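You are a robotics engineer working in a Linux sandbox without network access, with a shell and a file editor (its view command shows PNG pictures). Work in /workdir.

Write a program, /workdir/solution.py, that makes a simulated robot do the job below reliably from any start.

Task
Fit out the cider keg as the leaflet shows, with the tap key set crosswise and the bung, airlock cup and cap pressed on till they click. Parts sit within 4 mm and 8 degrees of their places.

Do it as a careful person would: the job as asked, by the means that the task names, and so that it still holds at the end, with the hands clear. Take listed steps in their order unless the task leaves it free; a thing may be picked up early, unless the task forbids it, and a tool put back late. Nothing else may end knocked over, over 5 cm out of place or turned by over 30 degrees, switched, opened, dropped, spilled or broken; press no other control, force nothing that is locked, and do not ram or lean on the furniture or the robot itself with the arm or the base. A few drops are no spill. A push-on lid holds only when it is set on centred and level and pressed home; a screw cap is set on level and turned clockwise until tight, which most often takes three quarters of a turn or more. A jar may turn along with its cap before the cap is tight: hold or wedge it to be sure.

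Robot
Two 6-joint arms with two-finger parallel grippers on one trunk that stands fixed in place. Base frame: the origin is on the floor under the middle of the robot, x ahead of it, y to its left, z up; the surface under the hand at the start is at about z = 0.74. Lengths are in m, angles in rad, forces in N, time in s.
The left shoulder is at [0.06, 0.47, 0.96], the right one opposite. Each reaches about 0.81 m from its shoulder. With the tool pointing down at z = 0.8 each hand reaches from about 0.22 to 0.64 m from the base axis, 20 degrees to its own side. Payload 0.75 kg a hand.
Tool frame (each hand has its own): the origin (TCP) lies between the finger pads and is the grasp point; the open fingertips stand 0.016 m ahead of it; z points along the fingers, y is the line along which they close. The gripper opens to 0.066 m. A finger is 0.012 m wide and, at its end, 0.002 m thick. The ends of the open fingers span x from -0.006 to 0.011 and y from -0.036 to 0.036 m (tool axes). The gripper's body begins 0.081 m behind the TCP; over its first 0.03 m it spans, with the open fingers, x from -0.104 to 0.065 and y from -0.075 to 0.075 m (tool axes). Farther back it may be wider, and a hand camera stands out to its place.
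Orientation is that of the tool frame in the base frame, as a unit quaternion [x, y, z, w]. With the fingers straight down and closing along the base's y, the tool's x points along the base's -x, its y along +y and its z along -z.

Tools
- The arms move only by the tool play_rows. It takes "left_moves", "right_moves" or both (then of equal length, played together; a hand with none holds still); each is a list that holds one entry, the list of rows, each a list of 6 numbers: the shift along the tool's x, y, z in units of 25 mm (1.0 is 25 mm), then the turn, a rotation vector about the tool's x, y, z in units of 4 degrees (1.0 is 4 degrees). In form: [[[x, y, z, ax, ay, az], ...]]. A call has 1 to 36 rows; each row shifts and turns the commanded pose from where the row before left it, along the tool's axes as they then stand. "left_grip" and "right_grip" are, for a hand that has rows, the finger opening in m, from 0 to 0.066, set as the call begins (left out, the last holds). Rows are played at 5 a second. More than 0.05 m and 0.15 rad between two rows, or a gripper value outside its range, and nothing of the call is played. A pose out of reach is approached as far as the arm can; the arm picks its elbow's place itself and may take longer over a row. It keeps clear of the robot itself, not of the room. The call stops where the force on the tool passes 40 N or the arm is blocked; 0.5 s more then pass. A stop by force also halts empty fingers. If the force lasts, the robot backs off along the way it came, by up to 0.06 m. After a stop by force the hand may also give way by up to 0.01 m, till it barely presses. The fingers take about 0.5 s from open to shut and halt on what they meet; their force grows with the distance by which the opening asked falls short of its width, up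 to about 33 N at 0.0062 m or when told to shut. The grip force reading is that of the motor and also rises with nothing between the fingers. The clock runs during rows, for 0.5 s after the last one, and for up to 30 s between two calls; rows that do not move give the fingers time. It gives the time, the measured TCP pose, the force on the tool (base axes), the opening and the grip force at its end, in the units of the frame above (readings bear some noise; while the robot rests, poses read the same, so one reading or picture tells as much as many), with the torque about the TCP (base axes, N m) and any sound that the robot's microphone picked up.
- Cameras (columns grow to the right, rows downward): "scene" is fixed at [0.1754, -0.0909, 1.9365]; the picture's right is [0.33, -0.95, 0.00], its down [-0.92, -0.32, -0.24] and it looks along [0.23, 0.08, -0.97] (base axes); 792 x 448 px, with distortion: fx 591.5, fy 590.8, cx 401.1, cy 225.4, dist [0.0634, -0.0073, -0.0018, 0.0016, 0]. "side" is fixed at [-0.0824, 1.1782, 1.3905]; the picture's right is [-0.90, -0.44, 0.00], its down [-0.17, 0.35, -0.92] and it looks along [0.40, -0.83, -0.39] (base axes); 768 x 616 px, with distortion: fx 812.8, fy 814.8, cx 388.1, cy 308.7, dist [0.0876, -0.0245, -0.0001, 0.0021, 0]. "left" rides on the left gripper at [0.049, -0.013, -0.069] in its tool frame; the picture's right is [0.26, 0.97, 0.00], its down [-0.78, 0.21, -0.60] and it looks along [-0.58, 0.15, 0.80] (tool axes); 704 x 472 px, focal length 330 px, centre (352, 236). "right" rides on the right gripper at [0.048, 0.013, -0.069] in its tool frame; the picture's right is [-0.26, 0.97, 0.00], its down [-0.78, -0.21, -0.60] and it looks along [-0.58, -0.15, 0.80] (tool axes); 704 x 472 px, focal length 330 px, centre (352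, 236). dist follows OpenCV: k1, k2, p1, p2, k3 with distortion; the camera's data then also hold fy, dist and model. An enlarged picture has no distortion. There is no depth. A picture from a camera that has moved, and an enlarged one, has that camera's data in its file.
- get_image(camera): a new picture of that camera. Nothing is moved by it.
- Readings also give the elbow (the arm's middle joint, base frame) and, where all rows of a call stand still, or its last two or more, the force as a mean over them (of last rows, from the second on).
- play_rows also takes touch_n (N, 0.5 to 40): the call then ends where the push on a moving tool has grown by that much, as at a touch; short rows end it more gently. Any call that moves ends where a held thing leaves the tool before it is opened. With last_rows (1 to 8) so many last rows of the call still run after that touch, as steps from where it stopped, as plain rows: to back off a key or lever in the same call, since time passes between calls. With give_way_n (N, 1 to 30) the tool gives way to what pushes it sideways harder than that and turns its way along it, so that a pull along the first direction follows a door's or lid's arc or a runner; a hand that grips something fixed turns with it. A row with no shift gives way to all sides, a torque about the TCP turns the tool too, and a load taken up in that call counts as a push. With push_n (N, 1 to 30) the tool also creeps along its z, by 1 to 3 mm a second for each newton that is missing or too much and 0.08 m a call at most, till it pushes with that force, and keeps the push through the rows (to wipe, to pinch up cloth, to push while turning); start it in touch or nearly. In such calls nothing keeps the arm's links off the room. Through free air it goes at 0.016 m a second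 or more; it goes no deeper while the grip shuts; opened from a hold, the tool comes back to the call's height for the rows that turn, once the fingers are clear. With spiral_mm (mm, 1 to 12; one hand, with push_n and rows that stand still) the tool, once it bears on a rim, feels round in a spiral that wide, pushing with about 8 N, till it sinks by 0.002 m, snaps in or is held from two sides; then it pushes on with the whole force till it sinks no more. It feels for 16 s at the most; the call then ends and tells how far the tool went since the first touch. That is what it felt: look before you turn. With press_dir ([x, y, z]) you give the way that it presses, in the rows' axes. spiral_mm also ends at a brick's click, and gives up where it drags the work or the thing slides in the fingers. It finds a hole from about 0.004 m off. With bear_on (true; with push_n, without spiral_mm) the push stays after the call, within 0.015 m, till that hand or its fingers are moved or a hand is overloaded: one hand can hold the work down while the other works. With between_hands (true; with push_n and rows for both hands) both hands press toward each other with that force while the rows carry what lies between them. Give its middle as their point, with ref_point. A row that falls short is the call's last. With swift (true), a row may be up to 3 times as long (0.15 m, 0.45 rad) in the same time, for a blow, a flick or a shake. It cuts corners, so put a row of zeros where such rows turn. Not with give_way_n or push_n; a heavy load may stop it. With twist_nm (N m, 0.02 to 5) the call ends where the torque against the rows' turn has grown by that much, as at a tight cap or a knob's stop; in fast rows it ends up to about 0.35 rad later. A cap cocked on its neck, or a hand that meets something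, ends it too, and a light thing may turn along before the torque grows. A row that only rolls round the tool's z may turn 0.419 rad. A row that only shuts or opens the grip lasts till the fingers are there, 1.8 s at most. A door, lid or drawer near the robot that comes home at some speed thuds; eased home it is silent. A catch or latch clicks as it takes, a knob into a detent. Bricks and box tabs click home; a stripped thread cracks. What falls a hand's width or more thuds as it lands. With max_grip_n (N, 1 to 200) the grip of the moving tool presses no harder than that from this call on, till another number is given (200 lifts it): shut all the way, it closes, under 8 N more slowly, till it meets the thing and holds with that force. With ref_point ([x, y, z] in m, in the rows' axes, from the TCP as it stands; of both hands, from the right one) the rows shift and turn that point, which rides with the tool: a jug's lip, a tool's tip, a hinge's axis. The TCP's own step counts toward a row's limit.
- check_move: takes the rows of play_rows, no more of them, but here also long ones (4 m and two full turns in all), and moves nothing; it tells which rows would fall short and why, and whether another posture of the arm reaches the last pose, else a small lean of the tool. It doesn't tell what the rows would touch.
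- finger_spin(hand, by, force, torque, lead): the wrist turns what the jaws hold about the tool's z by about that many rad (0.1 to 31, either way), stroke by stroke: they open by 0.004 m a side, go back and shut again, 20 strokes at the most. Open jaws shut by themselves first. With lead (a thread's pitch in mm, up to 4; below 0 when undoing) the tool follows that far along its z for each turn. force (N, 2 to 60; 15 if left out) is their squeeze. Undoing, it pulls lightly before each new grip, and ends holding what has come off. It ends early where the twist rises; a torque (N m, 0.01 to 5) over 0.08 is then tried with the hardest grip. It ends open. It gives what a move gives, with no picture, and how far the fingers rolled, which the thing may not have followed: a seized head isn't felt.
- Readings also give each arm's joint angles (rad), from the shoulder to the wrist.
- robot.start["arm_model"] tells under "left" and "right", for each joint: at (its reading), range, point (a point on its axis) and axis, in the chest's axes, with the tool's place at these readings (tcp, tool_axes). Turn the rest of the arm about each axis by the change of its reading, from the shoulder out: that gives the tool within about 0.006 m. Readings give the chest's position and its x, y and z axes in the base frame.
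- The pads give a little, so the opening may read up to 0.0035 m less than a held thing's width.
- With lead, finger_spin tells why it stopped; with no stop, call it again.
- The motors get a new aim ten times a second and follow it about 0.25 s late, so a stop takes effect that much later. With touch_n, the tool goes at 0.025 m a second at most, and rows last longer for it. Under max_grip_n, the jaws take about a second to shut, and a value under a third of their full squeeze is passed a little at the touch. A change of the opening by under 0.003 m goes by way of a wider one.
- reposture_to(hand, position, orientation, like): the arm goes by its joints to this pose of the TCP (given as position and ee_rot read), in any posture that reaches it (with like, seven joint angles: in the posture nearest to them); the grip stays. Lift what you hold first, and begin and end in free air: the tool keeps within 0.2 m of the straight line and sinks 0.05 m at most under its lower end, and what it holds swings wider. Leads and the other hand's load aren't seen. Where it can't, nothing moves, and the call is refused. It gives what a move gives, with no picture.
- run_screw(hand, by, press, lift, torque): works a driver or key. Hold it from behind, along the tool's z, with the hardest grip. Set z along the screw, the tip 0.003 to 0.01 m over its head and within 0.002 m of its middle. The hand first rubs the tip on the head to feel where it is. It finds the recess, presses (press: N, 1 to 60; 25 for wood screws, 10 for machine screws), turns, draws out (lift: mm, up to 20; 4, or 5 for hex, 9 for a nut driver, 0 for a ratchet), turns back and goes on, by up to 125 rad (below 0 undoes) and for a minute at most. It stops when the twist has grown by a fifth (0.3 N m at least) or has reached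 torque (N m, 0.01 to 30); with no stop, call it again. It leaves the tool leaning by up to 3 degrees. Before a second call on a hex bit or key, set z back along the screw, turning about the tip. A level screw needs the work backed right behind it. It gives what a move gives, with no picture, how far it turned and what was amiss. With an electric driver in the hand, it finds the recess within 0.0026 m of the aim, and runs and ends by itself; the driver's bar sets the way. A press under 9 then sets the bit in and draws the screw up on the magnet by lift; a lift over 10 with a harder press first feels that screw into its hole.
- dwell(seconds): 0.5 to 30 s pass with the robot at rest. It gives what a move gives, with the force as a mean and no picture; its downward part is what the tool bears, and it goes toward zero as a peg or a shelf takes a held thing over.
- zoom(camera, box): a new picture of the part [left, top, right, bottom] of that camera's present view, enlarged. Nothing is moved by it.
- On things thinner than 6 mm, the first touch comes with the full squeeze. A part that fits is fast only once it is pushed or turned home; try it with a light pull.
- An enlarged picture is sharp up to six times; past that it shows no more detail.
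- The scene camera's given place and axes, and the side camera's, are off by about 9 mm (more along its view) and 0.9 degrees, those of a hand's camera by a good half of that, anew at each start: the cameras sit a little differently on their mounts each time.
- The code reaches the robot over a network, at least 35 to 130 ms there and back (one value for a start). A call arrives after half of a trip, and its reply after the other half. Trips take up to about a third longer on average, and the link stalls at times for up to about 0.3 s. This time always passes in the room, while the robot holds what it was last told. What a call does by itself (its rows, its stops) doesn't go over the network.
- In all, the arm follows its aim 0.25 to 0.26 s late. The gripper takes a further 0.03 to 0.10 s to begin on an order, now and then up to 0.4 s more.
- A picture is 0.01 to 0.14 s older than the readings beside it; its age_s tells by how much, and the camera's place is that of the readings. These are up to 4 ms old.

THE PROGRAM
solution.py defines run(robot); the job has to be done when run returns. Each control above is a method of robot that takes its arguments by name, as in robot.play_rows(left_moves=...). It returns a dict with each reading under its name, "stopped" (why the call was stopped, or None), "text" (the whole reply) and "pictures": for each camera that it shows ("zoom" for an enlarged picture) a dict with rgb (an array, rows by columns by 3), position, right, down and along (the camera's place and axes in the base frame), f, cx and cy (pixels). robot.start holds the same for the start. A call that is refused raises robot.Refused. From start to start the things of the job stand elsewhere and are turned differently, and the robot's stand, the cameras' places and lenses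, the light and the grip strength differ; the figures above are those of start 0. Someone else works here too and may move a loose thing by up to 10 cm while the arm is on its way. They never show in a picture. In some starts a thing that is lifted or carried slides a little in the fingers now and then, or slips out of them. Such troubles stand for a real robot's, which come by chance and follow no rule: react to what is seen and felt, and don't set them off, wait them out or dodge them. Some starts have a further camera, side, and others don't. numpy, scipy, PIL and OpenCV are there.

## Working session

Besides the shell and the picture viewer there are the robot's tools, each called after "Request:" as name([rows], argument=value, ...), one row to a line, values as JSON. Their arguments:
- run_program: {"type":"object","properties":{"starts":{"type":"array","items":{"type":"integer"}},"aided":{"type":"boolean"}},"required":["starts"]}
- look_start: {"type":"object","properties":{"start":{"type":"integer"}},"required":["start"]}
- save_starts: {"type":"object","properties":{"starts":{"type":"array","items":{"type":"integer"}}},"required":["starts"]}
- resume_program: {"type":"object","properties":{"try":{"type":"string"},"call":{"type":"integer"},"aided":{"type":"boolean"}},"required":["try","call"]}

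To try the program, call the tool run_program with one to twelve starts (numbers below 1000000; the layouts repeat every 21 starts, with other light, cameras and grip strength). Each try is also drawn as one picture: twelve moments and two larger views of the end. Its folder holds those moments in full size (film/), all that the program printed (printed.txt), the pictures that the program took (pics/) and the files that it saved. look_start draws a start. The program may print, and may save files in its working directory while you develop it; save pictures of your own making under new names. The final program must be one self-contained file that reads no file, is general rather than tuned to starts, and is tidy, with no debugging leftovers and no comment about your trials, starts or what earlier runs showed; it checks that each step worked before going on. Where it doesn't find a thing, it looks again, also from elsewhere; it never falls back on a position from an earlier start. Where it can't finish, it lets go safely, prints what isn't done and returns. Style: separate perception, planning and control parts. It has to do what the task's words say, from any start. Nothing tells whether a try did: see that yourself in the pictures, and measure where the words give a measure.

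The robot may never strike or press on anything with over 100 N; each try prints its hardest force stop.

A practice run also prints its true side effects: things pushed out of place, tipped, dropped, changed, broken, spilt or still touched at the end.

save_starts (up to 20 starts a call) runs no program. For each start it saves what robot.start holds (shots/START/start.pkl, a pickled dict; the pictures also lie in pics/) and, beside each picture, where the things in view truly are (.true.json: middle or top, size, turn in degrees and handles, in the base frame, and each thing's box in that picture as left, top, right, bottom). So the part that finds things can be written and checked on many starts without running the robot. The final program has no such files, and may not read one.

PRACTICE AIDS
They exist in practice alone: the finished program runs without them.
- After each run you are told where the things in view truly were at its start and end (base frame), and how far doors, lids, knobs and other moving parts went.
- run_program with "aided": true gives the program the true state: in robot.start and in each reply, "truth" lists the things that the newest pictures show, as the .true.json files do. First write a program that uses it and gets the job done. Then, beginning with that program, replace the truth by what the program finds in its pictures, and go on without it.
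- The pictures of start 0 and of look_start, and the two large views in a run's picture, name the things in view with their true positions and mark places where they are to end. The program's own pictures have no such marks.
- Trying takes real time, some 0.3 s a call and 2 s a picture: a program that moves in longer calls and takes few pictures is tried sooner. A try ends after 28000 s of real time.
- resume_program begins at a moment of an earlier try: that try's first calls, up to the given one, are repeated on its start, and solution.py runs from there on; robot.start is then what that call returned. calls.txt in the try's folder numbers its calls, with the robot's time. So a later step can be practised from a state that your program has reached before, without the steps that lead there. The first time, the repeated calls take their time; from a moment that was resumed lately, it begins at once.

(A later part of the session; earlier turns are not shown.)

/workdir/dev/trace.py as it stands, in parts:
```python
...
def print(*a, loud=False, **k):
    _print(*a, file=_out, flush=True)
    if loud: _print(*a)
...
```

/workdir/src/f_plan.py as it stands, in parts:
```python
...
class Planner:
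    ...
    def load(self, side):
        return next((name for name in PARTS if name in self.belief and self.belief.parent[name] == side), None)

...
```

```bash
cd /workdir; for s in 3 0 7 2; do awk '/PRESS cup/{f=1} f' runs/017_start$s/log.txt | grep -v "see l/keg\|see r/keg" | head -$([ $s = 3 ] && echo 50 || echo 15) | cut -c1-170; echo; done
```

```text
#169 t=267 PRESS cup
   #170 TEXT heard: snap, pop
   #170 push r [-0.0 -0.0 -6.0] moved[-0.7 -0.2 -0.9][0.1 -0.0 0.1] F[2.9 5.3 10.0] lead[0.0 40.7 7.0 -0.5 20.5 2.9]
   #171 push r [-0.0 -0.0 -10.0] moved[0.2 0.3 0.2][0.1 -0.1 0.0] F[6.6 9.0 18.6] lead[0.0 50.6 18.0 3.0 22.3 -0.3]
   #172 push r [-0.0 -0.0 -14.0] moved[-0.3 0.0 -0.6][0.0 0.0 0.1] F[5.3 8.0 23.7] lead[0.0 62.5 20.0 2.2 29.1 1.6]
   #173 push r [-0.0 -0.0 -18.0] moved[0.7 -0.5 -0.0][0.0 0.0 0.0] F[2.9 4.7 23.5] lead[2.0 74.4 26.0 2.0 33.8 2.3]
   #174 push r [-0.0 -0.0 -22.0] moved[-0.5 -0.0 -0.2][-0.1 0.1 0.2] F[3.9 6.3 28.1] lead[0.0 86.4 30.0 0.5 38.5 3.1]
   #175 push r [-0.0 -0.0 -26.0] moved[0.1 0.1 0.6][-0.0 -0.0 -0.0] F[4.0 5.3 31.5] lead[0.0 98.2 36.0 1.6 45.1 -1.2]
   #176 push r relax moved[0.3 -0.6 -0.2][-0.1 0.1 0.1] F[-3.8 -3.9 -1.5] lead[2.0 0.0 0.0 -4.0 -2.0 5.0]
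   #177 grip r 58 -> 58.5 F0
   #178 move r 55mm short[0.4 1.1 -0.4][-0.1 0.3 -0.0] F[7.6 9.2 3.0]
   #179 see r/bung 0.57 n93 d[0.2 -0.4 -0.0][0.1 0.0 -0.0] sd[0.5 0.5 0.6]
   #179 see r/cup 0.69 n166 d[0.0 -0.4 1.5][0.2 -0.1 -0.0] sd[0.6 0.6 3.0]
      cup in seat: [-0.1 -0.1 1.4] tilt [-0.2 -0.1]
#179 SETBACK the cup doesn't sit right
#179 t=281 RECOVER
   #180 grip l 66 -> 66.0 F0
   #181 grip r 66 -> 65.5 F0
#181 t=283 SURVEY
   #182 move r 603mm short[-1.2 -0.7 1.3][0.1 -0.1 -0.2] F[6.3 -4.1 4.3]
   #184 see s/keg 0.91 n159 d[-0.1 0.1 0.2][-0.0 0.0 -0.0] sd[0.5 0.6 0.9]
   #185 see s/leaflet 0.55 n71 d[0.5 1.0 -0.4][-0.0 0.1 0.4] sd[0.8 0.9 1.0]
   #186 see s/tall block 0.90 n110 d[0.0 -0.1 -0.9][0.0 0.0 0.0] sd[0.5 0.5 1.0]
   #187 see s/low block 0.82 n139 d[0.1 -0.2 -0.7][0.0 -0.0 -0.0] sd[0.5 0.5 0.9]
   #188 see s/cap 0.86 n151 d[0.3 -0.9 -2.0][0.1 -0.0 -1.1] sd[0.8 2.4 4.8]
   #189 see s/bell 0.82 n123 d[-0.3 0.3 1.6][-0.0 -0.0 2.6] sd[0.8 1.2 4.7]
   #190 see s/cup 0.78 n99 d[-0.2 -0.5 0.2][-0.1 0.0 -0.0] sd[0.6 0.6 1.0]
#190 t=289 FIT cup
#190 t=289 PICK cup
#190 t=289 GRASP cup L x0 z58 w36 p30 o58 c0.2
   #191 grip l 58 -> 58.0 F0
   #192 move l 586mm short[-2.0 -0.3 0.2][0.2 -0.2 -0.6] F[-5.6 8.6 -3.1]
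   #193 see l/cup 0.64 n162 d[-0.7 -0.7 -0.0][0.0 -0.1 -0.1] sd[0.8 0.8 1.0]
   #194 move l 55mm short[0.6 -0.1 0.6][-0.2 -0.1 0.3] F[1.0 -1.8 4.5]
   #195 see l/cup 0.57 n167 d[0.0 -0.1 -0.1][-0.0 0.0 0.0] sd[0.6 0.6 0.6]
   #196 move l 35mm short[-1.3 -1.0 -0.7][-0.2 0.1 -0.1] F[-6.8 9.7 -1.5]
   #197 see l/cup 0.56 n168 d[0.4 -0.1 -0.3][-0.1 -0.1 0.0] sd[0.5 0.5 0.5]
   #198 move l 21mm short[-0.2 0.7 -0.8][0.1 0.2 0.0] F[-7.2 9.7 -1.1]
   #199 grip l 0 -> 34.7 F33
#199 t=304 PRESS cup
   #200 push l [-0.0 -0.0 -6.0] moved[0.5 1.3 -1.0][0.2 0.2 0.2] F[-3.1 3.0 7.3] lead[2.0 39.3 11.9 -3.2 10.7 -1.9]
   #201 push l [-0.0 -0.0 -10.0] moved[0.7 0.5 -0.7][0.2 0.1 0.1] F[-1.5 3.7 12.2] lead[1.0 49.3 19.8 -2.7 15.7 -2.0]
   #202 push l [-0.0 -0.0 -14.0] moved[0.0 0.2 -0.8][0.2 0.1 -0.0] F[-1.3 1.6 19.3] lead[0.0 61.3 23.7 -3.9 20.6 0.1]
   #203 push l [-0.0 -0.0 -18.0] moved[0.1 0.4 0.1][0.1 0.0 0.1] F[-2.4 3.9 20.6] lead[0.0 75.3 26.6 -3.2 27.3 -2.7]
   #204 push l [-0.0 -0.0 -22.0] moved[-0.6 0.3 0.2][0.3 0.0 -0.1] F[-2.3 3.2 22.8] lead[-1.0 87.2 31.5 -3.2 30.1 1.4]
   #205 push l [-0.0 -0.0 -26.0] moved[0.2 0.2 0.1][0.3 0.1 -0.0] F[-3.4 4.5 24.7] lead[0.0 96.1 40.3 -2.9 31.7 0.9]
   #206 push l relax moved[0.1 -0.1 0.6][-0.0 0.0 -0.0] F[0.6 -2.2 0.0] lead[0.0 0.0 2.0 0.0 -2.0 0.0]
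   #207 grip l 58 -> 58.5 F0
   #208 move l 55mm short[-2.5 -1.3 0.2][0.0 -0.0 -0.0] F[5.3 -7.5 -0.5]
   #209 see l/bung 0.50 n96 d[-0.2 -0.1 -0.0][0.0 -0.1 0.0] sd[0.5 0.5 0.6]

#162 t=267 PRESS cup
   #163 TEXT heard: snap, pop
   #163 push r [-0.0 -0.0 -6.0] moved[0.2 -0.3 -0.8][0.2 0.3 0.0] F[-0.8 -2.4 9.2] lead[2.0 46.0 12.9 0.4 19.7 5.3]
   #164 push r [-0.0 -0.0 -10.0] moved[0.4 -0.6 -0.2][0.2 0.1 0.0] F[2.2 1.4 12.7] lead[2.0 62.7 14.4 8.4 32.2 2.9]
   #165 push r [-0.0 -0.0 -14.0] moved[-0.6 0.2 0.5][0.0 0.3 0.0] F[3.1 4.9 20.5] lead[0.0 75.4 27.0 11.0 31.7 3.2]
   #166 push r [-0.0 -0.0 -18.0] moved[0.0 -0.4 -0.4][-0.0 0.2 -0.0] F[1.1 0.5 21.6] lead[1.0 90.1 28.5 16.3 44.2 0.3]
   #167 push r [-0.0 -0.0 -22.0] moved[0.0 -1.3 0.1][-0.3 0.6 -0.2] F[-0.6 -1.4 25.7] lead[2.0 104.7 39.0 14.5 39.6 2.2]
   #168 push r [-0.0 -0.0 -26.0] moved[0.1 -1.0 -0.7][-0.1 0.5 -0.2] F[2.7 3.4 32.3] lead[2.0 119.2 38.4 17.9 57.4 -2.1]
   #169 push r relax moved[-0.5 0.2 0.5][0.2 0.2 -0.0] F[-4.4 -5.6 -3.5] lead[0.0 1.0 0.0 -5.0 -1.0 0.0]
   #170 grip r 58 -> 58.3 F0
   #171 move r 55mm short[-0.7 0.5 -2.9][-0.2 0.1 0.0] F[8.7 13.7 2.2]
   #172 see r/bung 0.64 n89 d[0.4 0.5 1.1][-0.1 0.2 -0.0] sd[0.6 0.5 0.6]
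   #172 see r/cup 0.59 n157 d[0.3 0.1 2.0][0.2 -0.5 -0.0] sd[0.7 0.6 3.0]
      cup in seat: [-0.0 0.1 2.0] tilt [0.1 -0.5]
#172 SETBACK the cup doesn't sit right

#164 t=258 PRESS cup
   #165 TEXT heard: snap, pop
   #165 push l [-0.0 -0.0 -6.0] moved[0.2 0.1 -1.0][0.0 0.2 -0.2] F[0.4 -1.7 7.8] lead[2.0 36.4 13.8 -13.3 12.7 6.9]
   #166 push l [-0.0 -0.0 -10.0] moved[-0.5 -0.2 -0.0][0.1 -0.1 -0.1] F[-0.8 -1.2 14.8] lead[-2.0 50.2 17.8 -6.5 18.8 -2.3]
   #167 push l [-0.0 -0.0 -14.0] moved[-0.2 0.3 -0.2][0.1 -0.0 -0.2] F[3.8 -6.6 23.2] lead[0.0 62.0 21.7 -12.8 22.9 2.9]
   #168 push l [-0.0 -0.0 -18.0] moved[0.1 0.3 -0.2][0.3 -0.4 -0.2] F[-1.2 -2.4 21.5] lead[-2.0 73.7 25.6 -6.4 29.8 0.0]
   #169 push l [-0.0 -0.0 -22.0] moved[-1.3 1.9 -1.2][0.6 0.4 -0.2] F[-3.7 2.4 23.3] lead[0.0 85.5 29.5 -15.8 23.9 3.3]
   #170 push l [-0.0 -0.0 -26.0] moved[-0.9 1.4 -6.6][1.2 0.2 -0.3] F[0.3 -2.5 25.3] lead[-2.0 86.8 33.2 -10.2 31.7 1.4]
   #171 push l relax moved[0.1 -0.1 0.6][-0.0 0.0 -0.0] F[-3.9 3.8 -1.9] lead[0.0 0.0 2.0 0.0 -2.0 0.0]
   #172 grip l 58 -> 57.4 F0
   #173 move l 55mm short[0.5 -2.1 4.4][-0.9 -0.3 -0.0] F[0.6 -1.0 -5.9]
   #174 see l/bung 0.56 n108 d[0.6 -0.8 0.9][0.2 0.1 0.0] sd[0.5 0.5 0.6]
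   #174 see l/cup 0.55 n165 d[0.0 -0.0 3.1][-0.5 -0.1 -0.0] sd[0.6 0.6 3.0]
      cup in seat: [0.0 -0.0 3.0] tilt [0.4 0.3]
#174 SETBACK the cup doesn't sit right

#165 t=257 PRESS cup
   #166 TEXT heard: snap, pop
   #166 push r [-0.0 -0.0 -6.0] moved[0.2 -0.2 -0.9][0.0 -0.1 -0.0] F[2.6 2.4 12.8] lead[0.0 35.9 9.7 -0.4 18.8 -1.3]
   #167 push r [-0.0 -0.0 -10.0] moved[-0.8 0.4 -0.2][-0.1 0.1 -0.0] F[0.6 -0.2 15.4] lead[-2.0 46.9 17.6 -1.1 17.1 -4.4]
   #168 push r [-0.0 -0.0 -14.0] moved[0.0 -0.5 0.3][-0.2 0.1 -0.1] F[-0.9 -0.3 14.7] lead[0.0 57.8 23.5 -0.6 20.3 -3.6]
   #169 push r [-0.0 -0.0 -18.0] moved[-0.4 -1.1 -0.1][-0.4 0.2 -0.0] F[-1.8 -1.1 18.9] lead[0.0 68.7 27.4 1.2 22.3 -2.6]
   #170 push r [-0.0 -0.0 -22.0] moved[-1.4 -0.2 -3.8][-0.5 0.5 0.0] F[0.5 0.5 21.8] lead[-2.0 73.5 29.1 2.1 30.0 -2.3]
   #171 push r [-0.0 -0.0 -26.0] moved[-3.8 -2.5 -16.3][-1.8 2.3 -0.1] F[1.4 1.3 18.3] lead[0.0 64.2 30.8 -2.1 18.8 -0.1]
   #172 push r relax moved[-0.1 -0.1 -0.1][-0.0 0.0 0.0] F[-0.1 -0.7 -2.9] lead[0.0 0.0 0.0 0.0 -1.0 0.0]
   #173 grip r 58 -> 58.0 F0
   #174 move r 55mm short[-1.5 1.2 -2.2][0.1 0.2 0.4] F[1.7 0.7 -3.9]
   #175 see r/bung 0.62 n108 d[-0.2 -0.1 -0.2][0.0 -0.1 0.0] sd[0.5 0.5 0.6]
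   #175 see r/cup 0.68 n166 d[-0.2 -0.1 1.1][0.1 -0.3 0.0] sd[0.6 0.6 3.0]
      cup in seat: [-0.1 -0.0 1.0] tilt [-0.3 0.0]
#175 SETBACK the cup doesn't sit right
```

```bash
cd /workdir; python - <<'E'
import pickle
T=pickle.load(open('runs/017_start3/trace.pkl','rb'))
print(T['calls'][169][2]['text'][-400:])
E
sed -n 168,173p runs/017_start3/calls.txt | cut -c1-150
cp solution.py /tmp/solution_dev.py
cat > solution.py <<'E'
import numpy as np
from scipy.spatial.transform import Rotation
def run(robot):
    r=robot.start; h='right'; z0=r[h+'_position'][2]
    R=Rotation.from_quat(r[h+'_ee_rot']).as_matrix()
    def go(mm):
        r=robot.play_rows(right_moves=[[list(R.T@[0,0,mm/25])+[0,0,0]]])
        print('%+.1f z%.1f F%s %s %s'%(mm,(r[h+'_position'][2]-z0)*1e3,np.round(r[h+'_contact_force']).astype(int).tolist(),r.get('heard') or '',r['stopped'] or ''),end=' | ')
        return r
    for i in range(22):
        r=go(3)
        if r[h+'_position'][2]-z0>0.012: break
    robot.get_image(camera='right'); print()
    for i in range(30):
        r=go(-2)
        if r[h+'_contact_force'][2]>24: break
    robot.get_image(camera='right')
E
```

```text
.3, 10.0]
right_moment: [0.23, -0.21, 0.01]
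right_finger_gap: 0.0345
right_grasp_force: 32.8
right_joint angles: [0.974, 0.375, 0.0, 1.431, -0.014, 0.721, 0.091]
right_elbow: [0.1532, -0.3331, 1.217]
right joints allow a turn about the tool's z of: [2.967, -3.142]
chest position: [0.0001, 0.0001, 0.9601]
chest axes: [[1.0, 0.0, 0.0001], [0.0, 1.0, -0.0001], [-0.0001, 0.0001, 1.0]]
heard: snap, pop
168 264.4 s get_image
169 267.2 s play_rows
170 268.7 s play_rows
171 270.3 s play_rows
172 271.9 s play_rows
173 273.5 s play_rows
```

Request:
resume_program(try="017_start3", call=170)

```text
start 3: the program ran to its end; ended at 301 s after 44 calls; force stops 0; side effects: ck cup is still touched; picture: runs/018_start3/film.png
truly, at the start (base frame, m): oak keg middle [0.382, 0.025, 0.831], turned 103.0 degrees; tap key middle [0.579, 0.273, 0.811], turned -97.0 degrees; dial thermometer middle [0.605, 0.214, 0.778], turned -75.0 degrees; airlock bell middle [0.555, -0.126, 0.763], turned 78.0 degrees; bored bung middle [0.397, 0.309, 0.755], turned -70.0 degrees; airlock cup middle [0.554, -0.074, 0.779], turned -13.0 degrees; airlock cap middle [0.54, -0.419, 0.753], turned 30.0 degrees; low fitting block middle [0.54, -0.25, 0.754], turned -90.0 degrees; tall fitting block middle [0.583, 0.306, 0.776], turned -97.0 degrees
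truly, at the end (base frame, m): oak keg middle [0.382, 0.025, 0.831], turned 103.0 degrees; tap key middle [0.356, 0.137, 0.815], turned -167.0 degrees; dial thermometer middle [0.399, -0.053, 0.901], turned 80.0 degrees; airlock bell middle [0.555, -0.126, 0.763], turned 78.0 degrees; bored bung middle [0.388, -0.001, 0.918], turned -33.0 degrees; airlock cup middle [0.388, -0.001, 0.951], turned -26.0 degrees; airlock cap middle [0.54, -0.419, 0.753], turned 30.0 degrees; low fitting block middle [0.54, -0.25, 0.754], turned -90.0 degrees; tall fitting block middle [0.583, 0.305, 0.776], turned -97.0 degrees; leaflet middle [0.737, -0.187, 0.873], turned -102.0 degrees
+3.0 z0.0 F[1, 3, 8]   | +3.0 z0.3 F[-1, -1, 4]   | +3.0 z0.5 F[-2, -3, 2]   | +3.0 z0.7 F[-2, -4, 1]   | +3.0 z0.8 F[-4, -6, -2]   | +3.0 z1.1 F[-4, -6, -2]   | +3.0 z1.4 F[-6, -6, -4]   | +3.0 z2.5 F[-5, -7, -5]   | +3.0 z3.8 F[-5, -8, -6]   | +3.0 z4.9 F[-3, -6, -6]   | +3.0 z7.6 F[-5, -8, -5]   | +3.0 z10.0 F[-5, -8, -5]   | +3.0 z13.3 F[-6, -8, -4]   | 
-2.0 z14.4 F[-1, -1, 0]   | -2.0 z14.6 F[2, 4, 3]   | -2.0 z13.4 F[4, 5, 8]   | -2.0 z13.2 F[3, 5, 10]   | -2.0 z13.0 F[3, 4, 11]   | -2.0 z11.2 F[2, 2, 5]   | -2.0 z8.8 F[2, 3, 9]   | -2.0 z8.6 F[1, 2, 10]   | -2.0 z8.3 F[1, 1, 9]   | -2.0 z5.6 F[2, 2, 4]   | -2.0 z3.1 F[1, 3, 4]   | -2.0 z2.3 F[1, 1, 7]   | -2.0 z2.0 F[0, 0, 7]   | -2.0 z0.7 F[1, 3, 9]   | -2.0 z0.4 F[2, 4, 11]   | -2.0 z0.0 F[4, 6, 13]   | -2.0 z0.0 F[4, 8, 14]   | -2.0 z-0.1 F[4, 7, 15]   | -2.0 z-0.2 F[4, 7, 15]   | -2.0 z-0.4 F[3, 6, 16]   | -2.0 z-0.4 F[3, 5, 16]   | -2.0 z-0.5 F[3, 6, 18]   | -2.0 z-0.5 F[5, 7, 19]   | -2.0 z-0.5 F[5, 6, 20]   | -2.0 z-0.6 F[4, 6, 21]   | -2.0 z-0.6 F[2, 5, 22]   | -2.0 z-0.7 F[2, 3, 24]   | -2.0 z-0.7 F[3, 2, 24]   | -2.0 z-0.7 F[2, 4, 25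]   |
```

```bash
cd /workdir; cp /tmp/solution_dev.py solution.py; ls runs/018_start3/pics | tail -4; python - <<'E'
import cv2,glob,numpy as np
f=sorted(glob.glob('runs/018_start3/pics/*right.png'),key=lambda f:int(f.split('/')[-1].split('_')[0]))[-2:]
ims=[cv2.imread(x)[60:460,120:560] for x in f]; cv2.imwrite('/tmp/o.png',np.hstack(ims))
E
```

```text
215_right.json
215_right.png
247_right.json
247_right.png
```

View /tmp/o.png

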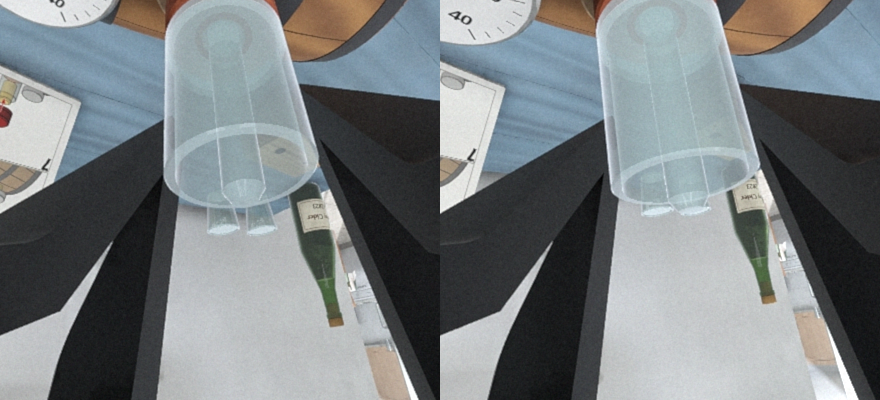

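```bash
cd /workdir; cat > /tmp/xhead.py <<'E'
import numpy as np
from scipy.spatial.transform import Rotation
class X:
    def __init__(s,robot,h):
        s.robot,s.h,s.r=robot,h,robot.start; s.p0=np.array(s.r[h+'_position'])
        s.R=Rotation.from_quat(s.r[h+'_ee_rot']).as_matrix()
    def go(s,mm,n=1,**k):
        v=np.array([0,0,mm]) if np.isscalar(mm) else np.array(mm); h=s.h
        s.r=r=s.robot.play_rows(**{h+'_moves':[[list(s.R.T@v/25/n)+[0,0,0]]*n]},**k)
        s.F=np.array(r[h+'_contact_force']); s.d=(np.array(r[h+'_position'])-s.p0)*1e3
        print('%s F%s g%.1f/%.0f %s %s'%(np.round(s.d,1).tolist(),np.round(s.F).astype(int).tolist(),r[h+'_finger_gap']*1e3,r[h+'_grasp_force'],r.get('heard') or '',r['stopped'] or ''),end=' | ')
        return r.get('heard')
E
(cat /tmp/xhead.py; cat <<'E'
def run(robot):
    x=X(robot,'right')
    for i in range(16):
        x.go(-1)
        if x.F[2]>14: break
E
) > solution.py
```

```text
(no output)
```

Request:
resume_program(try="017_start3", call=169)

```text
start 3: the program ran to its end; ended at 280 s after 16 calls; force stops 0; side effects: ck cup is still touched; picture: runs/019_start3/film.png
truly, at the start (base frame, m): oak keg middle [0.382, 0.025, 0.831], turned 103.0 degrees; tap key middle [0.579, 0.273, 0.811], turned -97.0 degrees; dial thermometer middle [0.605, 0.214, 0.778], turned -75.0 degrees; airlock bell middle [0.555, -0.126, 0.763], turned 78.0 degrees; bored bung middle [0.397, 0.309, 0.755], turned -70.0 degrees; airlock cup middle [0.554, -0.074, 0.779], turned -13.0 degrees; airlock cap middle [0.54, -0.419, 0.753], turned 30.0 degrees; low fitting block middle [0.54, -0.25, 0.754], turned -90.0 degrees; tall fitting block middle [0.583, 0.306, 0.776], turned -97.0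 degrees
truly, at the end (base frame, m): oak keg middle [0.382, 0.025, 0.831], turned 103.0 degrees; tap key middle [0.356, 0.137, 0.815], turned -167.0 degrees; dial thermometer middle [0.399, -0.053, 0.901], turned 80.0 degrees; airlock bell middle [0.555, -0.126, 0.763], turned 78.0 degrees; bored bung middle [0.388, -0.001, 0.918], turned -34.0 degrees; airlock cup middle [0.388, -0.001, 0.951], turned -28.0 degrees; airlock cap middle [0.54, -0.419, 0.753], turned 30.0 degrees; low fitting block middle [0.54, -0.25, 0.754], turned -90.0 degrees; tall fitting block middle [0.583, 0.305, 0.776], turned -97.0 degrees; leaflet middle [0.737, -0.187, 0.873], turned -102.0 degrees
[-0.1, -0.1, 0.1] F[8, 12, 1] g34.5/33   | [-0.2, -0.2, 0.0] F[8, 11, 3] g34.5/33   | [-0.3, -0.2, -0.1] F[9, 12, 3] g34.5/33   | [-0.4, -0.2, 0.0] F[7, 9, 2] g34.5/33   | [-0.5, -0.2, -0.2] F[7, 10, 4] g34.5/32   | [-0.5, -0.1, -0.1] F[6, 8, 2] g34.5/33   | [-0.5, 0.1, -0.2] F[7, 9, 3] g34.5/33   | [-0.4, -0.3, -0.9] F[7, 7, 1] g34.5/33 snap  | [-0.4, -0.3, -1.1] F[5, 8, 5] g34.5/33 pop  | [-0.4, -0.3, -1.1] F[5, 5, 4] g34.5/33   | [-0.3, -0.2, -1.1] F[6, 7, 6] g34.5/32   | [-0.3, -0.1, -1.1] F[5, 7, 6] g34.5/33   | [-0.3, 0.1, -1.2] F[5, 6, 7] g34.5/33   | [-0.3, 0.1, -1.2] F[3, 5, 6] g34.5/33   | [0.0, 0.6, -1.2] F[4, 5, 8] g34.5/33   | [0.0, 0.6, -1.2] F[6, 7, 9] g34.5/33   |
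```

```bash
cd /workdir; (cat /tmp/xhead.py; cat <<'E'
def run(robot):
    x=X(robot,'right')
    x.go(0,right_grip=0.058); x.go(0,3); print('\nreleased')
    x.go(0,right_grip=0.0,max_grip_n=4); x.go(0,4); print('\nlight grip')
    for i in range(14):
        x.go(-1.5)
        if x.F[2]>14: break
    x.go(0,right_grip=0.058); x.go(0,3)
E
) > solution.py
```

```text
(no output)
```

Request:
resume_program(try="017_start3", call=169)

```text
start 3: the program ran to its end; ended at 287 s after 20 calls; force stops 0; side effects: none; picture: runs/020_start3/film.png
truly, at the start (base frame, m): oak keg middle [0.382, 0.025, 0.831], turned 103.0 degrees; tap key middle [0.579, 0.273, 0.811], turned -97.0 degrees; dial thermometer middle [0.605, 0.214, 0.778], turned -75.0 degrees; airlock bell middle [0.555, -0.126, 0.763], turned 78.0 degrees; bored bung middle [0.397, 0.309, 0.755], turned -70.0 degrees; airlock cup middle [0.554, -0.074, 0.779], turned -13.0 degrees; airlock cap middle [0.54, -0.419, 0.753], turned 30.0 degrees; low fitting block middle [0.54, -0.25, 0.754], turned -90.0 degrees; tall fitting block middle [0.583, 0.306, 0.776], turned -97.0 degrees
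truly, at the end (base frame, m): oak keg middle [0.382, 0.025, 0.831], turned 103.0 degrees; tap key middle [0.356, 0.137, 0.815], turned -167.0 degrees; dial thermometer middle [0.399, -0.053, 0.901], turned 80.0 degrees; airlock bell middle [0.555, -0.126, 0.763], turned 78.0 degrees; bored bung middle [0.388, -0.001, 0.918], turned -34.0 degrees; airlock cup middle [0.388, -0.001, 0.951], turned -26.0 degrees; airlock cap middle [0.54, -0.419, 0.753], turned 30.0 degrees; low fitting block middle [0.54, -0.25, 0.754], turned -90.0 degrees; tall fitting block middle [0.583, 0.305, 0.776], turned -97.0 degrees; leaflet middle [0.737, -0.187, 0.873], turned -102.0 degrees
[-0.5, -0.1, -0.3] F[8, 10, 1] g57.5/0   | [-0.5, -0.4, -0.4] F[7, 10, 1] g57.5/0   | 
released
[-1.6, -0.1, -0.5] F[6, 9, -1] g35.5/4   | [-1.3, -0.4, -0.3] F[4, 5, 0] g35.5/4   | 
light grip
[-1.4, -0.4, -0.3] F[7, 11, 2] g35.5/4   | [-1.5, -0.5, -0.3] F[5, 6, 0] g35.5/4   | [-1.0, -0.1, 0.2] F[6, 9, 2] g35.5/4   | [-1.0, 0.4, -0.6] F[7, 9, 2] g35.5/4   | [-0.8, 0.6, -0.8] F[7, 7, 3] g35.5/4   | [-0.6, 0.9, -1.0] F[5, 7, 4] g35.4/3   | [-0.4, -0.1, -2.4] F[5, 7, 4] g35.4/3 snap  | [-0.3, -0.1, -2.7] F[4, 6, 3] g35.4/3 pop  | [-0.2, 0.1, -2.7] F[4, 6, 3] g35.2/3   | [0.2, 0.5, -2.8] F[5, 7, 5] g35.4/3   | [0.1, 0.3, -4.1] F[4, 7, 6] g35.4/3   | [0.2, 0.4, -4.3] F[4, 6, 7] g35.4/4   | [0.1, 0.4, -6.2] F[6, 9, 5] g35.4/4   | [0.0, 0.4, -6.3] F[4, 5, 5] g35.2/3   | [-1.6, 0.3, -7.7] F[2, 6, 1] g58.1/0   | [-1.7, 0.0, -8.1] F[3, 5, 1] g58.1/0   |
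```

```bash
cd /workdir; (cat /tmp/xhead.py; cat <<'E'
def run(robot):
    x=X(robot,'right')
    x.go(0,right_grip=0.05)
    x.go(-40,5)
    for i in range(4):
        if x.d[2]>-38: x.go(-3)
    robot.get_image(camera='right')
    x.go(0,right_grip=0.0); print('\ngripped')
    for i in range(14):
        x.go(-2.5)
        if x.F[2]>25: break
    x.go(0,right_grip=0.05); x.go(0,3)
E
) > solution.py
```

```text
(no output)
```

Request:
resume_program(try="017_start3", call=177)

```text
start 3: the program ran to its end; ended at 299 s after 23 calls; force stops 0; side effects: none; picture: runs/021_start3/film.png
truly, at the start (base frame, m): oak keg middle [0.382, 0.025, 0.831], turned 103.0 degrees; tap key middle [0.579, 0.273, 0.811], turned -97.0 degrees; dial thermometer middle [0.605, 0.214, 0.778], turned -75.0 degrees; airlock bell middle [0.555, -0.126, 0.763], turned 78.0 degrees; bored bung middle [0.397, 0.309, 0.755], turned -70.0 degrees; airlock cup middle [0.554, -0.074, 0.779], turned -13.0 degrees; airlock cap middle [0.54, -0.419, 0.753], turned 30.0 degrees; low fitting block middle [0.54, -0.25, 0.754], turned -90.0 degrees; tall fitting block middle [0.583, 0.306, 0.776], turned -97.0 degrees
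truly, at the end (base frame, m): oak keg middle [0.382, 0.025, 0.831], turned 103.0 degrees; tap key middle [0.356, 0.137, 0.815], turned -167.0 degrees; dial thermometer middle [0.399, -0.053, 0.901], turned 80.0 degrees; airlock bell middle [0.555, -0.126, 0.763], turned 78.0 degrees; bored bung middle [0.388, -0.002, 0.918], turned -31.0 degrees; airlock cup middle [0.388, -0.002, 0.951], turned -25.0 degrees; airlock cap middle [0.54, -0.419, 0.753], turned 30.0 degrees; low fitting block middle [0.54, -0.25, 0.754], turned -90.0 degrees; tall fitting block middle [0.583, 0.305, 0.776], turned -97.0 degrees; leaflet middle [0.737, -0.187, 0.873], turned -102.0 degrees
[0.0, -0.1, -0.1] F[3, 5, 1] g50.5/0   | [0.5, 1.0, -27.7] F[2, 2, 4] g50.5/0   | [0.9, 0.9, -30.2] F[3, 2, 3] g50.5/0   | [0.7, 1.0, -32.6] F[2, 3, 3] g50.5/0   | [1.1, 1.1, -34.8] F[1, 2, 5] g50.5/0   | [1.4, 1.8, -38.3] F[1, 2, 4] g50.5/0   | [0.5, 2.7, -38.7] F[2, 5, 8] g34.7/33 snap  | 
gripped
[0.6, 2.8, -38.8] F[-2, 0, 10] g34.7/33   | [0.5, 2.9, -38.8] F[1, 2, 11] g34.7/32   | [0.6, 2.9, -38.9] F[1, 2, 13] g34.7/33   | [0.6, 3.0, -38.9] F[-1, -1, 15] g34.7/33   | [0.6, 3.0, -38.9] F[-1, 0, 15] g34.7/33   | [0.6, 3.0, -38.9] F[-3, -4, 18] g34.7/33   | [0.6, 3.0, -38.9] F[-3, -5, 19] g34.7/32   | [0.6, 3.1, -39.0] F[-6, -8, 20] g34.7/33   | [1.1, 3.3, -38.9] F[-8, -12, 22] g34.7/33   | [1.3, 3.6, -39.6] F[-7, -8, 24] g34.7/33   | [1.5, 3.7, -39.6] F[-9, -12, 24] g34.7/33   | [1.8, 3.9, -39.9] F[-12, -16, 23] g34.3/32   | [2.5, 4.9, -40.9] F[-7, -10, 26] g34.0/31   | [2.9, 4.8, -40.0] F[2, 3, 2] g50.0/0   | [2.8, 4.7, -40.2] F[2, 3, 1] g50.0/0   |
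```

```bash
cd /workdir; (cat /tmp/xhead.py; cat <<'E'
def run(robot):
    x=X(robot,'right')
    for i in range(16):
        if x.go(-1): break
    x.go(0,right_grip=0.058); print(robot.dwell(seconds=3).get('heard'))
E
) > solution.py
```

```text
(no output)
```

Request:
resume_program(try="017_start3", call=169)

```text
start 3: the program ran to its end; ended at 278 s after 10 calls; force stops 0; side effects: none; picture: runs/022_start3/film.png
truly, at the start (base frame, m): oak keg middle [0.382, 0.025, 0.831], turned 103.0 degrees; tap key middle [0.579, 0.273, 0.811], turned -97.0 degrees; dial thermometer middle [0.605, 0.214, 0.778], turned -75.0 degrees; airlock bell middle [0.555, -0.126, 0.763], turned 78.0 degrees; bored bung middle [0.397, 0.309, 0.755], turned -70.0 degrees; airlock cup middle [0.554, -0.074, 0.779], turned -13.0 degrees; airlock cap middle [0.54, -0.419, 0.753], turned 30.0 degrees; low fitting block middle [0.54, -0.25, 0.754], turned -90.0 degrees; tall fitting block middle [0.583, 0.306, 0.776], turned -97.0 degrees
truly, at the end (base frame, m): oak keg middle [0.382, 0.025, 0.831], turned 103.0 degrees; tap key middle [0.356, 0.137, 0.815], turned -167.0 degrees; dial thermometer middle [0.399, -0.053, 0.901], turned 80.0 degrees; airlock bell middle [0.555, -0.126, 0.763], turned 78.0 degrees; bored bung middle [0.388, -0.002, 0.918], turned -34.0 degrees; airlock cup middle [0.388, -0.002, 0.951], turned -28.0 degrees; airlock cap middle [0.54, -0.419, 0.753], turned 30.0 degrees; low fitting block middle [0.54, -0.25, 0.754], turned -90.0 degrees; leaflet middle [0.737, -0.187, 0.873], turned -102.0 degrees; tall fitting block middle [0.583, 0.305, 0.776], turned -97.0 degrees
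[-0.1, -0.1, 0.1] F[8, 12, 1] g34.5/33   | [-0.2, -0.2, 0.0] F[8, 11, 3] g34.5/33   | [-0.3, -0.2, -0.1] F[9, 12, 3] g34.5/33   | [-0.4, -0.2, 0.0] F[7, 9, 2] g34.5/33   | [-0.5, -0.2, -0.2] F[7, 10, 4] g34.5/32   | [-0.5, -0.1, -0.1] F[6, 8, 2] g34.5/33   | [-0.5, 0.1, -0.2] F[7, 9, 3] g34.5/33   | [-0.4, -0.3, -0.9] F[7, 7, 1] g34.5/33 snap  | [-0.5, -0.8, -1.8] F[5, 8, 1] g58.5/0 pop  | None
```

```bash
cd /workdir; (cat /tmp/xhead.py; cat <<'E'
def run(robot):
    x=X(robot,'right')
    x.go(0,right_grip=0.058); x.go(55,5); x.go(0,right_grip=0.0)
    for i in range(24):
        if x.go([-0.7*x.d[0],-0.7*x.d[1],-3 if x.d[2]>35 else -1.5]) or x.F[2]>16: break
    print(robot.dwell(seconds=3).get('heard')); robot.get_image(camera='right')
    x.go(30,4); print(robot.dwell(seconds=3).get('heard'))
E
) > solution.py
```

```text
(no output)
```

Request:
resume_program(try="017_start3", call=169)

```text
start 3: the program ran to its end; ended at 293 s after 25 calls; force stops 0; side effects: none; picture: runs/023_start3/film.png
truly, at the start (base frame, m): oak keg middle [0.382, 0.025, 0.831], turned 103.0 degrees; tap key middle [0.579, 0.273, 0.811], turned -97.0 degrees; dial thermometer middle [0.605, 0.214, 0.778], turned -75.0 degrees; airlock bell middle [0.555, -0.126, 0.763], turned 78.0 degrees; bored bung middle [0.397, 0.309, 0.755], turned -70.0 degrees; airlock cup middle [0.554, -0.074, 0.779], turned -13.0 degrees; airlock cap middle [0.54, -0.419, 0.753], turned 30.0 degrees; low fitting block middle [0.54, -0.25, 0.754], turned -90.0 degrees; tall fitting block middle [0.583, 0.306, 0.776], turned -97.0 degrees
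truly, at the end (base frame, m): oak keg middle [0.382, 0.025, 0.831], turned 103.0 degrees; tap key middle [0.356, 0.137, 0.815], turned -167.0 degrees; dial thermometer middle [0.399, -0.053, 0.901], turned 80.0 degrees; airlock bell middle [0.555, -0.126, 0.763], turned 78.0 degrees; bored bung middle [0.388, -0.001, 0.919], turned -34.0 degrees; airlock cup middle [0.388, -0.001, 0.952], turned -28.0 degrees; airlock cap middle [0.54, -0.419, 0.753], turned 30.0 degrees; low fitting block middle [0.54, -0.25, 0.754], turned -90.0 degrees; leaflet middle [0.737, -0.187, 0.873], turned -102.0 degrees; tall fitting block middle [0.583, 0.305, 0.776], turned -97.0 degrees
[-0.5, -0.1, -0.3] F[8, 10, 1] g57.5/0   | [-3.1, -3.9, 47.4] F[-1, -1, -6] g57.5/0   | [-4.6, -2.8, 49.3] F[2, 4, -3] g0.0/23   | [-3.3, -1.7, 53.2] F[-4, -4, -4] g0.0/23   | [-1.1, -1.6, 56.0] F[-5, -6, -3] g0.0/22   | [0.1, 0.1, 59.4] F[-7, -9, -5] g0.0/23   | [1.6, 0.7, 60.5] F[-3, -3, 1] g0.0/22   | [2.5, 2.0, 59.7] F[2, 2, 5] g0.0/23   | [1.3, 0.5, 52.3] F[4, 5, 5] g0.0/23   | [1.0, 0.1, 48.8] F[3, 4, 4] g0.0/23   | [0.5, 0.1, 45.3] F[4, 4, 4] g0.0/23   | [0.0, 0.3, 43.4] F[3, 4, 3] g0.0/23   | [0.3, 0.8, 42.3] F[4, 4, 4] g0.0/23   | [-0.1, 0.8, 39.5] F[3, 4, 4] g0.0/23   | [-0.5, 0.1, 35.0] F[3, 4, 4] g0.0/23   | [-0.4, -0.1, 32.8] F[2, 3, 5] g0.0/23   | [-0.5, -0.1, 31.4] F[2, 3, 5] g0.0/23   | [-0.4, 0.0, 30.9] F[2, 4, 5] g0.0/23   | [-0.2, 0.3, 30.9] F[2, 4, 5] g0.0/22   | [-0.1, 0.5, 30.8] F[2, 3, 6] g0.0/23   | [0.0, 1.1, 29.7] F[4, 5, 9] g0.0/23 snap, pop  | None
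[-2.1, -3.0, 39.1] F[-4, -5, -5] g0.0/23   | None
```

```bash
cd /workdir; (cat /tmp/xhead.py; cat <<'E'
def run(robot):
    x=X(robot,'right')
    x.go([-2,-3,-38],1); x.go(0,5); x.go(30,5); x.go(0,right_grip=0.058); print(robot.dwell(seconds=3).get('heard'))
E
) > solution.py
```

```text
(no output)
```

Request:
resume_program(try="017_start3", call=169)

```text
start 3: the program ran to its end; ended at 276 s after 5 calls; force stops 0; side effects: none; picture: runs/024_start3/film.png
truly, at the start (base frame, m): oak keg middle [0.382, 0.025, 0.831], turned 103.0 degrees; tap key middle [0.579, 0.273, 0.811], turned -97.0 degrees; dial thermometer middle [0.605, 0.214, 0.778], turned -75.0 degrees; airlock bell middle [0.555, -0.126, 0.763], turned 78.0 degrees; bored bung middle [0.397, 0.309, 0.755], turned -70.0 degrees; airlock cup middle [0.554, -0.074, 0.779], turned -13.0 degrees; airlock cap middle [0.54, -0.419, 0.753], turned 30.0 degrees; low fitting block middle [0.54, -0.25, 0.754], turned -90.0 degrees; tall fitting block middle [0.583, 0.306, 0.776], turned -97.0 degrees
truly, at the end (base frame, m): oak keg middle [0.382, 0.025, 0.831], turned 103.0 degrees; tap key middle [0.356, 0.137, 0.815], turned -167.0 degrees; dial thermometer middle [0.399, -0.053, 0.901], turned 80.0 degrees; airlock bell middle [0.555, -0.126, 0.763], turned 78.0 degrees; bored bung middle [0.388, -0.002, 0.919], turned -35.0 degrees; airlock cup middle [0.388, -0.002, 0.952], turned -29.0 degrees; airlock cap middle [0.54, -0.419, 0.753], turned 30.0 degrees; low fitting block middle [0.54, -0.25, 0.754], turned -90.0 degrees; leaflet middle [0.737, -0.187, 0.873], turned -102.0 degrees; tall fitting block middle [0.583, 0.305, 0.776], turned -97.0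 degrees
[-1.2, -1.2, -1.3] F[5, 7, 17] g34.7/33 snap, pop  | [-1.2, -1.1, -1.4] F[5, 7, 16] g34.5/33   | [-4.0, -5.8, 1.8] F[-2, -6, -5] g34.5/32   | [-5.4, -6.4, 1.1] F[-5, -7, -3] g58.5/0   | None
```

```bash
cd /workdir; tail -2 runs/021_start3/calls.txt; (cat /tmp/xhead.py; cat <<'E'
def run(robot):
    x=X(robot,'right')
    x.go([-1,-2,46],5); x.go([-2.8-x.d[0],-4.7-x.d[1],0]); x.go(-8,2)
    x.go(0,right_grip=0.0); x.go(0,4); print('\ngripped')
    for i in range(4): x.go(-4,2)
    print('\nlateral')
    for i in range(12):
        if x.go([1.2,-0.8,0],2): break
    x.go(0,right_grip=0.058)
E
) > solution.py
```

```text
199 297.7 s play_rows
200 298.9 s play_rows
```

Request:
resume_program(try="021_start3", call=200)

```text
start 3: the program ran to its end; ended at 321 s after 22 calls; force stops 0; side effects: ck dial is still touched; picture: runs/025_start3/film.png
truly, at the start (base frame, m): oak keg middle [0.382, 0.025, 0.831], turned 103.0 degrees; tap key middle [0.579, 0.273, 0.811], turned -97.0 degrees; dial thermometer middle [0.605, 0.214, 0.778], turned -75.0 degrees; airlock bell middle [0.555, -0.126, 0.763], turned 78.0 degrees; bored bung middle [0.397, 0.309, 0.755], turned -70.0 degrees; airlock cup middle [0.554, -0.074, 0.779], turned -13.0 degrees; airlock cap middle [0.54, -0.419, 0.753], turned 30.0 degrees; low fitting block middle [0.54, -0.25, 0.754], turned -90.0 degrees; tall fitting block middle [0.583, 0.306, 0.776], turned -97.0 degrees
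truly, at the end (base frame, m): oak keg middle [0.39, 0.02, 0.831], turned 98.0 degrees; tap key middle [0.375, 0.134, 0.815], turned -172.0 degrees; dial thermometer middle [0.401, -0.059, 0.901], turned 61.0 degrees; airlock bell middle [0.555, -0.126, 0.763], turned 78.0 degrees; bored bung middle [0.394, -0.007, 0.918], turned -35.0 degrees; airlock cup middle [0.394, -0.007, 0.951], turned -29.0 degrees; airlock cap middle [0.54, -0.419, 0.753], turned 30.0 degrees; low fitting block middle [0.54, -0.25, 0.754], turned -90.0 degrees; leaflet middle [0.737, -0.187, 0.873], turned -102.0 degrees; tall fitting block middle [0.583, 0.305, 0.776], turned -97.0 degrees
[-1.1, -7.0, -0.5] F[4, 5, -3] g50.0/0   | [-2.7, -6.1, -0.2] F[4, 2, -3] g50.2/0   | [-2.9, -4.9, 0.4] F[4, 4, 2] g50.0/0   | [1.8, -8.1, -0.1] F[7, 3, 5] g34.8/33   | [2.0, -8.3, 0.0] F[7, 4, 5] g34.8/33   | 
gripped
[2.2, -8.4, 0.0] F[5, 1, 8] g34.8/33   | [2.2, -8.4, 0.0] F[3, 0, 10] g34.8/34   | [2.1, -8.4, 0.0] F[2, -4, 13] g34.8/33   | [2.0, -8.4, -0.1] F[-2, -8, 12] g34.8/33   | 
lateral
[2.0, -8.4, 0.0] F[-2, -9, 11] g34.8/33   | [2.0, -8.5, -0.1] F[-4, -10, 10] g34.8/33   | [2.1, -8.5, -0.1] F[-5, -11, 9] g34.8/33   | [2.2, -8.9, -0.1] F[-4, -8, 9] g34.8/33   | [2.2, -9.0, -0.1] F[-6, -9, 10] g34.8/33   | [2.3, -9.0, -0.1] F[-8, -11, 8] g34.8/33   | [2.3, -9.0, -0.1] F[-7, -9, 9] g34.8/33   | [2.4, -9.1, -0.1] F[-8, -10, 7] g34.8/33   | [2.5, -9.1, -0.2] F[-9, -11, 8] g34.8/33   | [2.6, -9.2, -0.2] F[-10, -10, 9] g34.8/32   | [2.7, -9.2, -0.2] F[-10, -8, 8] g34.8/33   | [2.7, -9.2, -0.2] F[-12, -10, 8] g34.8/33   | [4.5, -9.0, -1.2] F[-6, -4, 5] g57.5/0   |
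```

```bash
cd /workdir; (cat /tmp/xhead.py; cat <<'E'
def run(robot):
    x=X(robot,'right')
    x.go([0,0,85],8); x.go([-2.8-x.d[0],-4.7-x.d[1],40-x.d[2]]); x.go(-6,2)
    x.go(0,right_grip=0.0); x.go(0,4); print('\ngripped')
    for i in range(4): x.go(-4,2)
    print('\nlateral')
    for i in range(10):
        if x.go([1.2,-0.8,0],2): break
    x.go(0,right_grip=0.058)
E
) > solution.py
```

```text
(no output)
```

Request:
resume_program(try="021_start3", call=200)

```text
start 3: the program ran to its end; ended at 320 s after 20 calls; force stops 0; side effects: none; picture: runs/026_start3/film.png
truly, at the start (base frame, m): oak keg middle [0.382, 0.025, 0.831], turned 103.0 degrees; tap key middle [0.579, 0.273, 0.811], turned -97.0 degrees; dial thermometer middle [0.605, 0.214, 0.778], turned -75.0 degrees; airlock bell middle [0.555, -0.126, 0.763], turned 78.0 degrees; bored bung middle [0.397, 0.309, 0.755], turned -70.0 degrees; airlock cup middle [0.554, -0.074, 0.779], turned -13.0 degrees; airlock cap middle [0.54, -0.419, 0.753], turned 30.0 degrees; low fitting block middle [0.54, -0.25, 0.754], turned -90.0 degrees; tall fitting block middle [0.583, 0.306, 0.776], turned -97.0 degrees
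truly, at the end (base frame, m): oak keg middle [0.388, 0.021, 0.831], turned 99.0 degrees; tap key middle [0.37, 0.135, 0.815], turned -172.0 degrees; dial thermometer middle [0.4, -0.057, 0.901], turned 87.0 degrees; airlock bell middle [0.555, -0.126, 0.763], turned 78.0 degrees; bored bung middle [0.393, -0.006, 0.918], turned -34.0 degrees; airlock cup middle [0.393, -0.006, 0.951], turned -28.0 degrees; airlock cap middle [0.54, -0.419, 0.753], turned 30.0 degrees; low fitting block middle [0.54, -0.25, 0.754], turned -90.0 degrees; leaflet middle [0.737, -0.187, 0.873], turned -102.0 degrees; tall fitting block middle [0.583, 0.305, 0.776], turned -97.0 degrees
[-3.3, -7.1, 28.1] F[0, -2, -6] g50.0/0   | [-1.8, -4.7, 40.5] F[0, -1, -6] g50.0/0   | [-0.5, -3.0, 42.5] F[4, 5, -1] g50.0/0   | [1.2, -4.0, 43.4] F[7, 8, 3] g34.5/33 pop  | [1.1, -4.1, 43.4] F[6, 8, 2] g34.5/33   | 
gripped
[1.3, -3.9, 43.3] F[7, 7, 4] g34.5/33   | [1.8, -3.7, 42.8] F[6, 7, 6] g34.3/34   | [1.7, -3.9, 42.7] F[6, 5, 7] g34.3/33   | [1.9, -3.6, 42.7] F[5, 4, 7] g34.3/33   | 
lateral
[2.1, -3.7, 42.7] F[5, 6, 8] g34.3/33   | [2.2, -3.8, 42.7] F[5, 5, 7] g34.3/33   | [2.3, -3.9, 42.7] F[1, 2, 5] g34.3/33   | [2.6, -4.2, 42.7] F[1, 2, 4] g34.3/33   | [2.6, -4.3, 42.7] F[0, 2, 3] g34.3/33   | [2.9, -4.5, 42.6] F[-3, -2, 1] g34.3/33   | [3.1, -4.7, 42.6] F[-2, 0, 3] g34.3/33   | [3.2, -5.0, 42.5] F[-4, -2, 1] g34.3/33   | [3.4, -5.4, 42.4] F[-4, -3, -1] g34.3/33   | [3.8, -5.8, 42.3] F[-5, -1, 0] g34.3/33   | [8.0, -10.0, 41.1] F[-6, -6, -2] g58.5/0   |
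```

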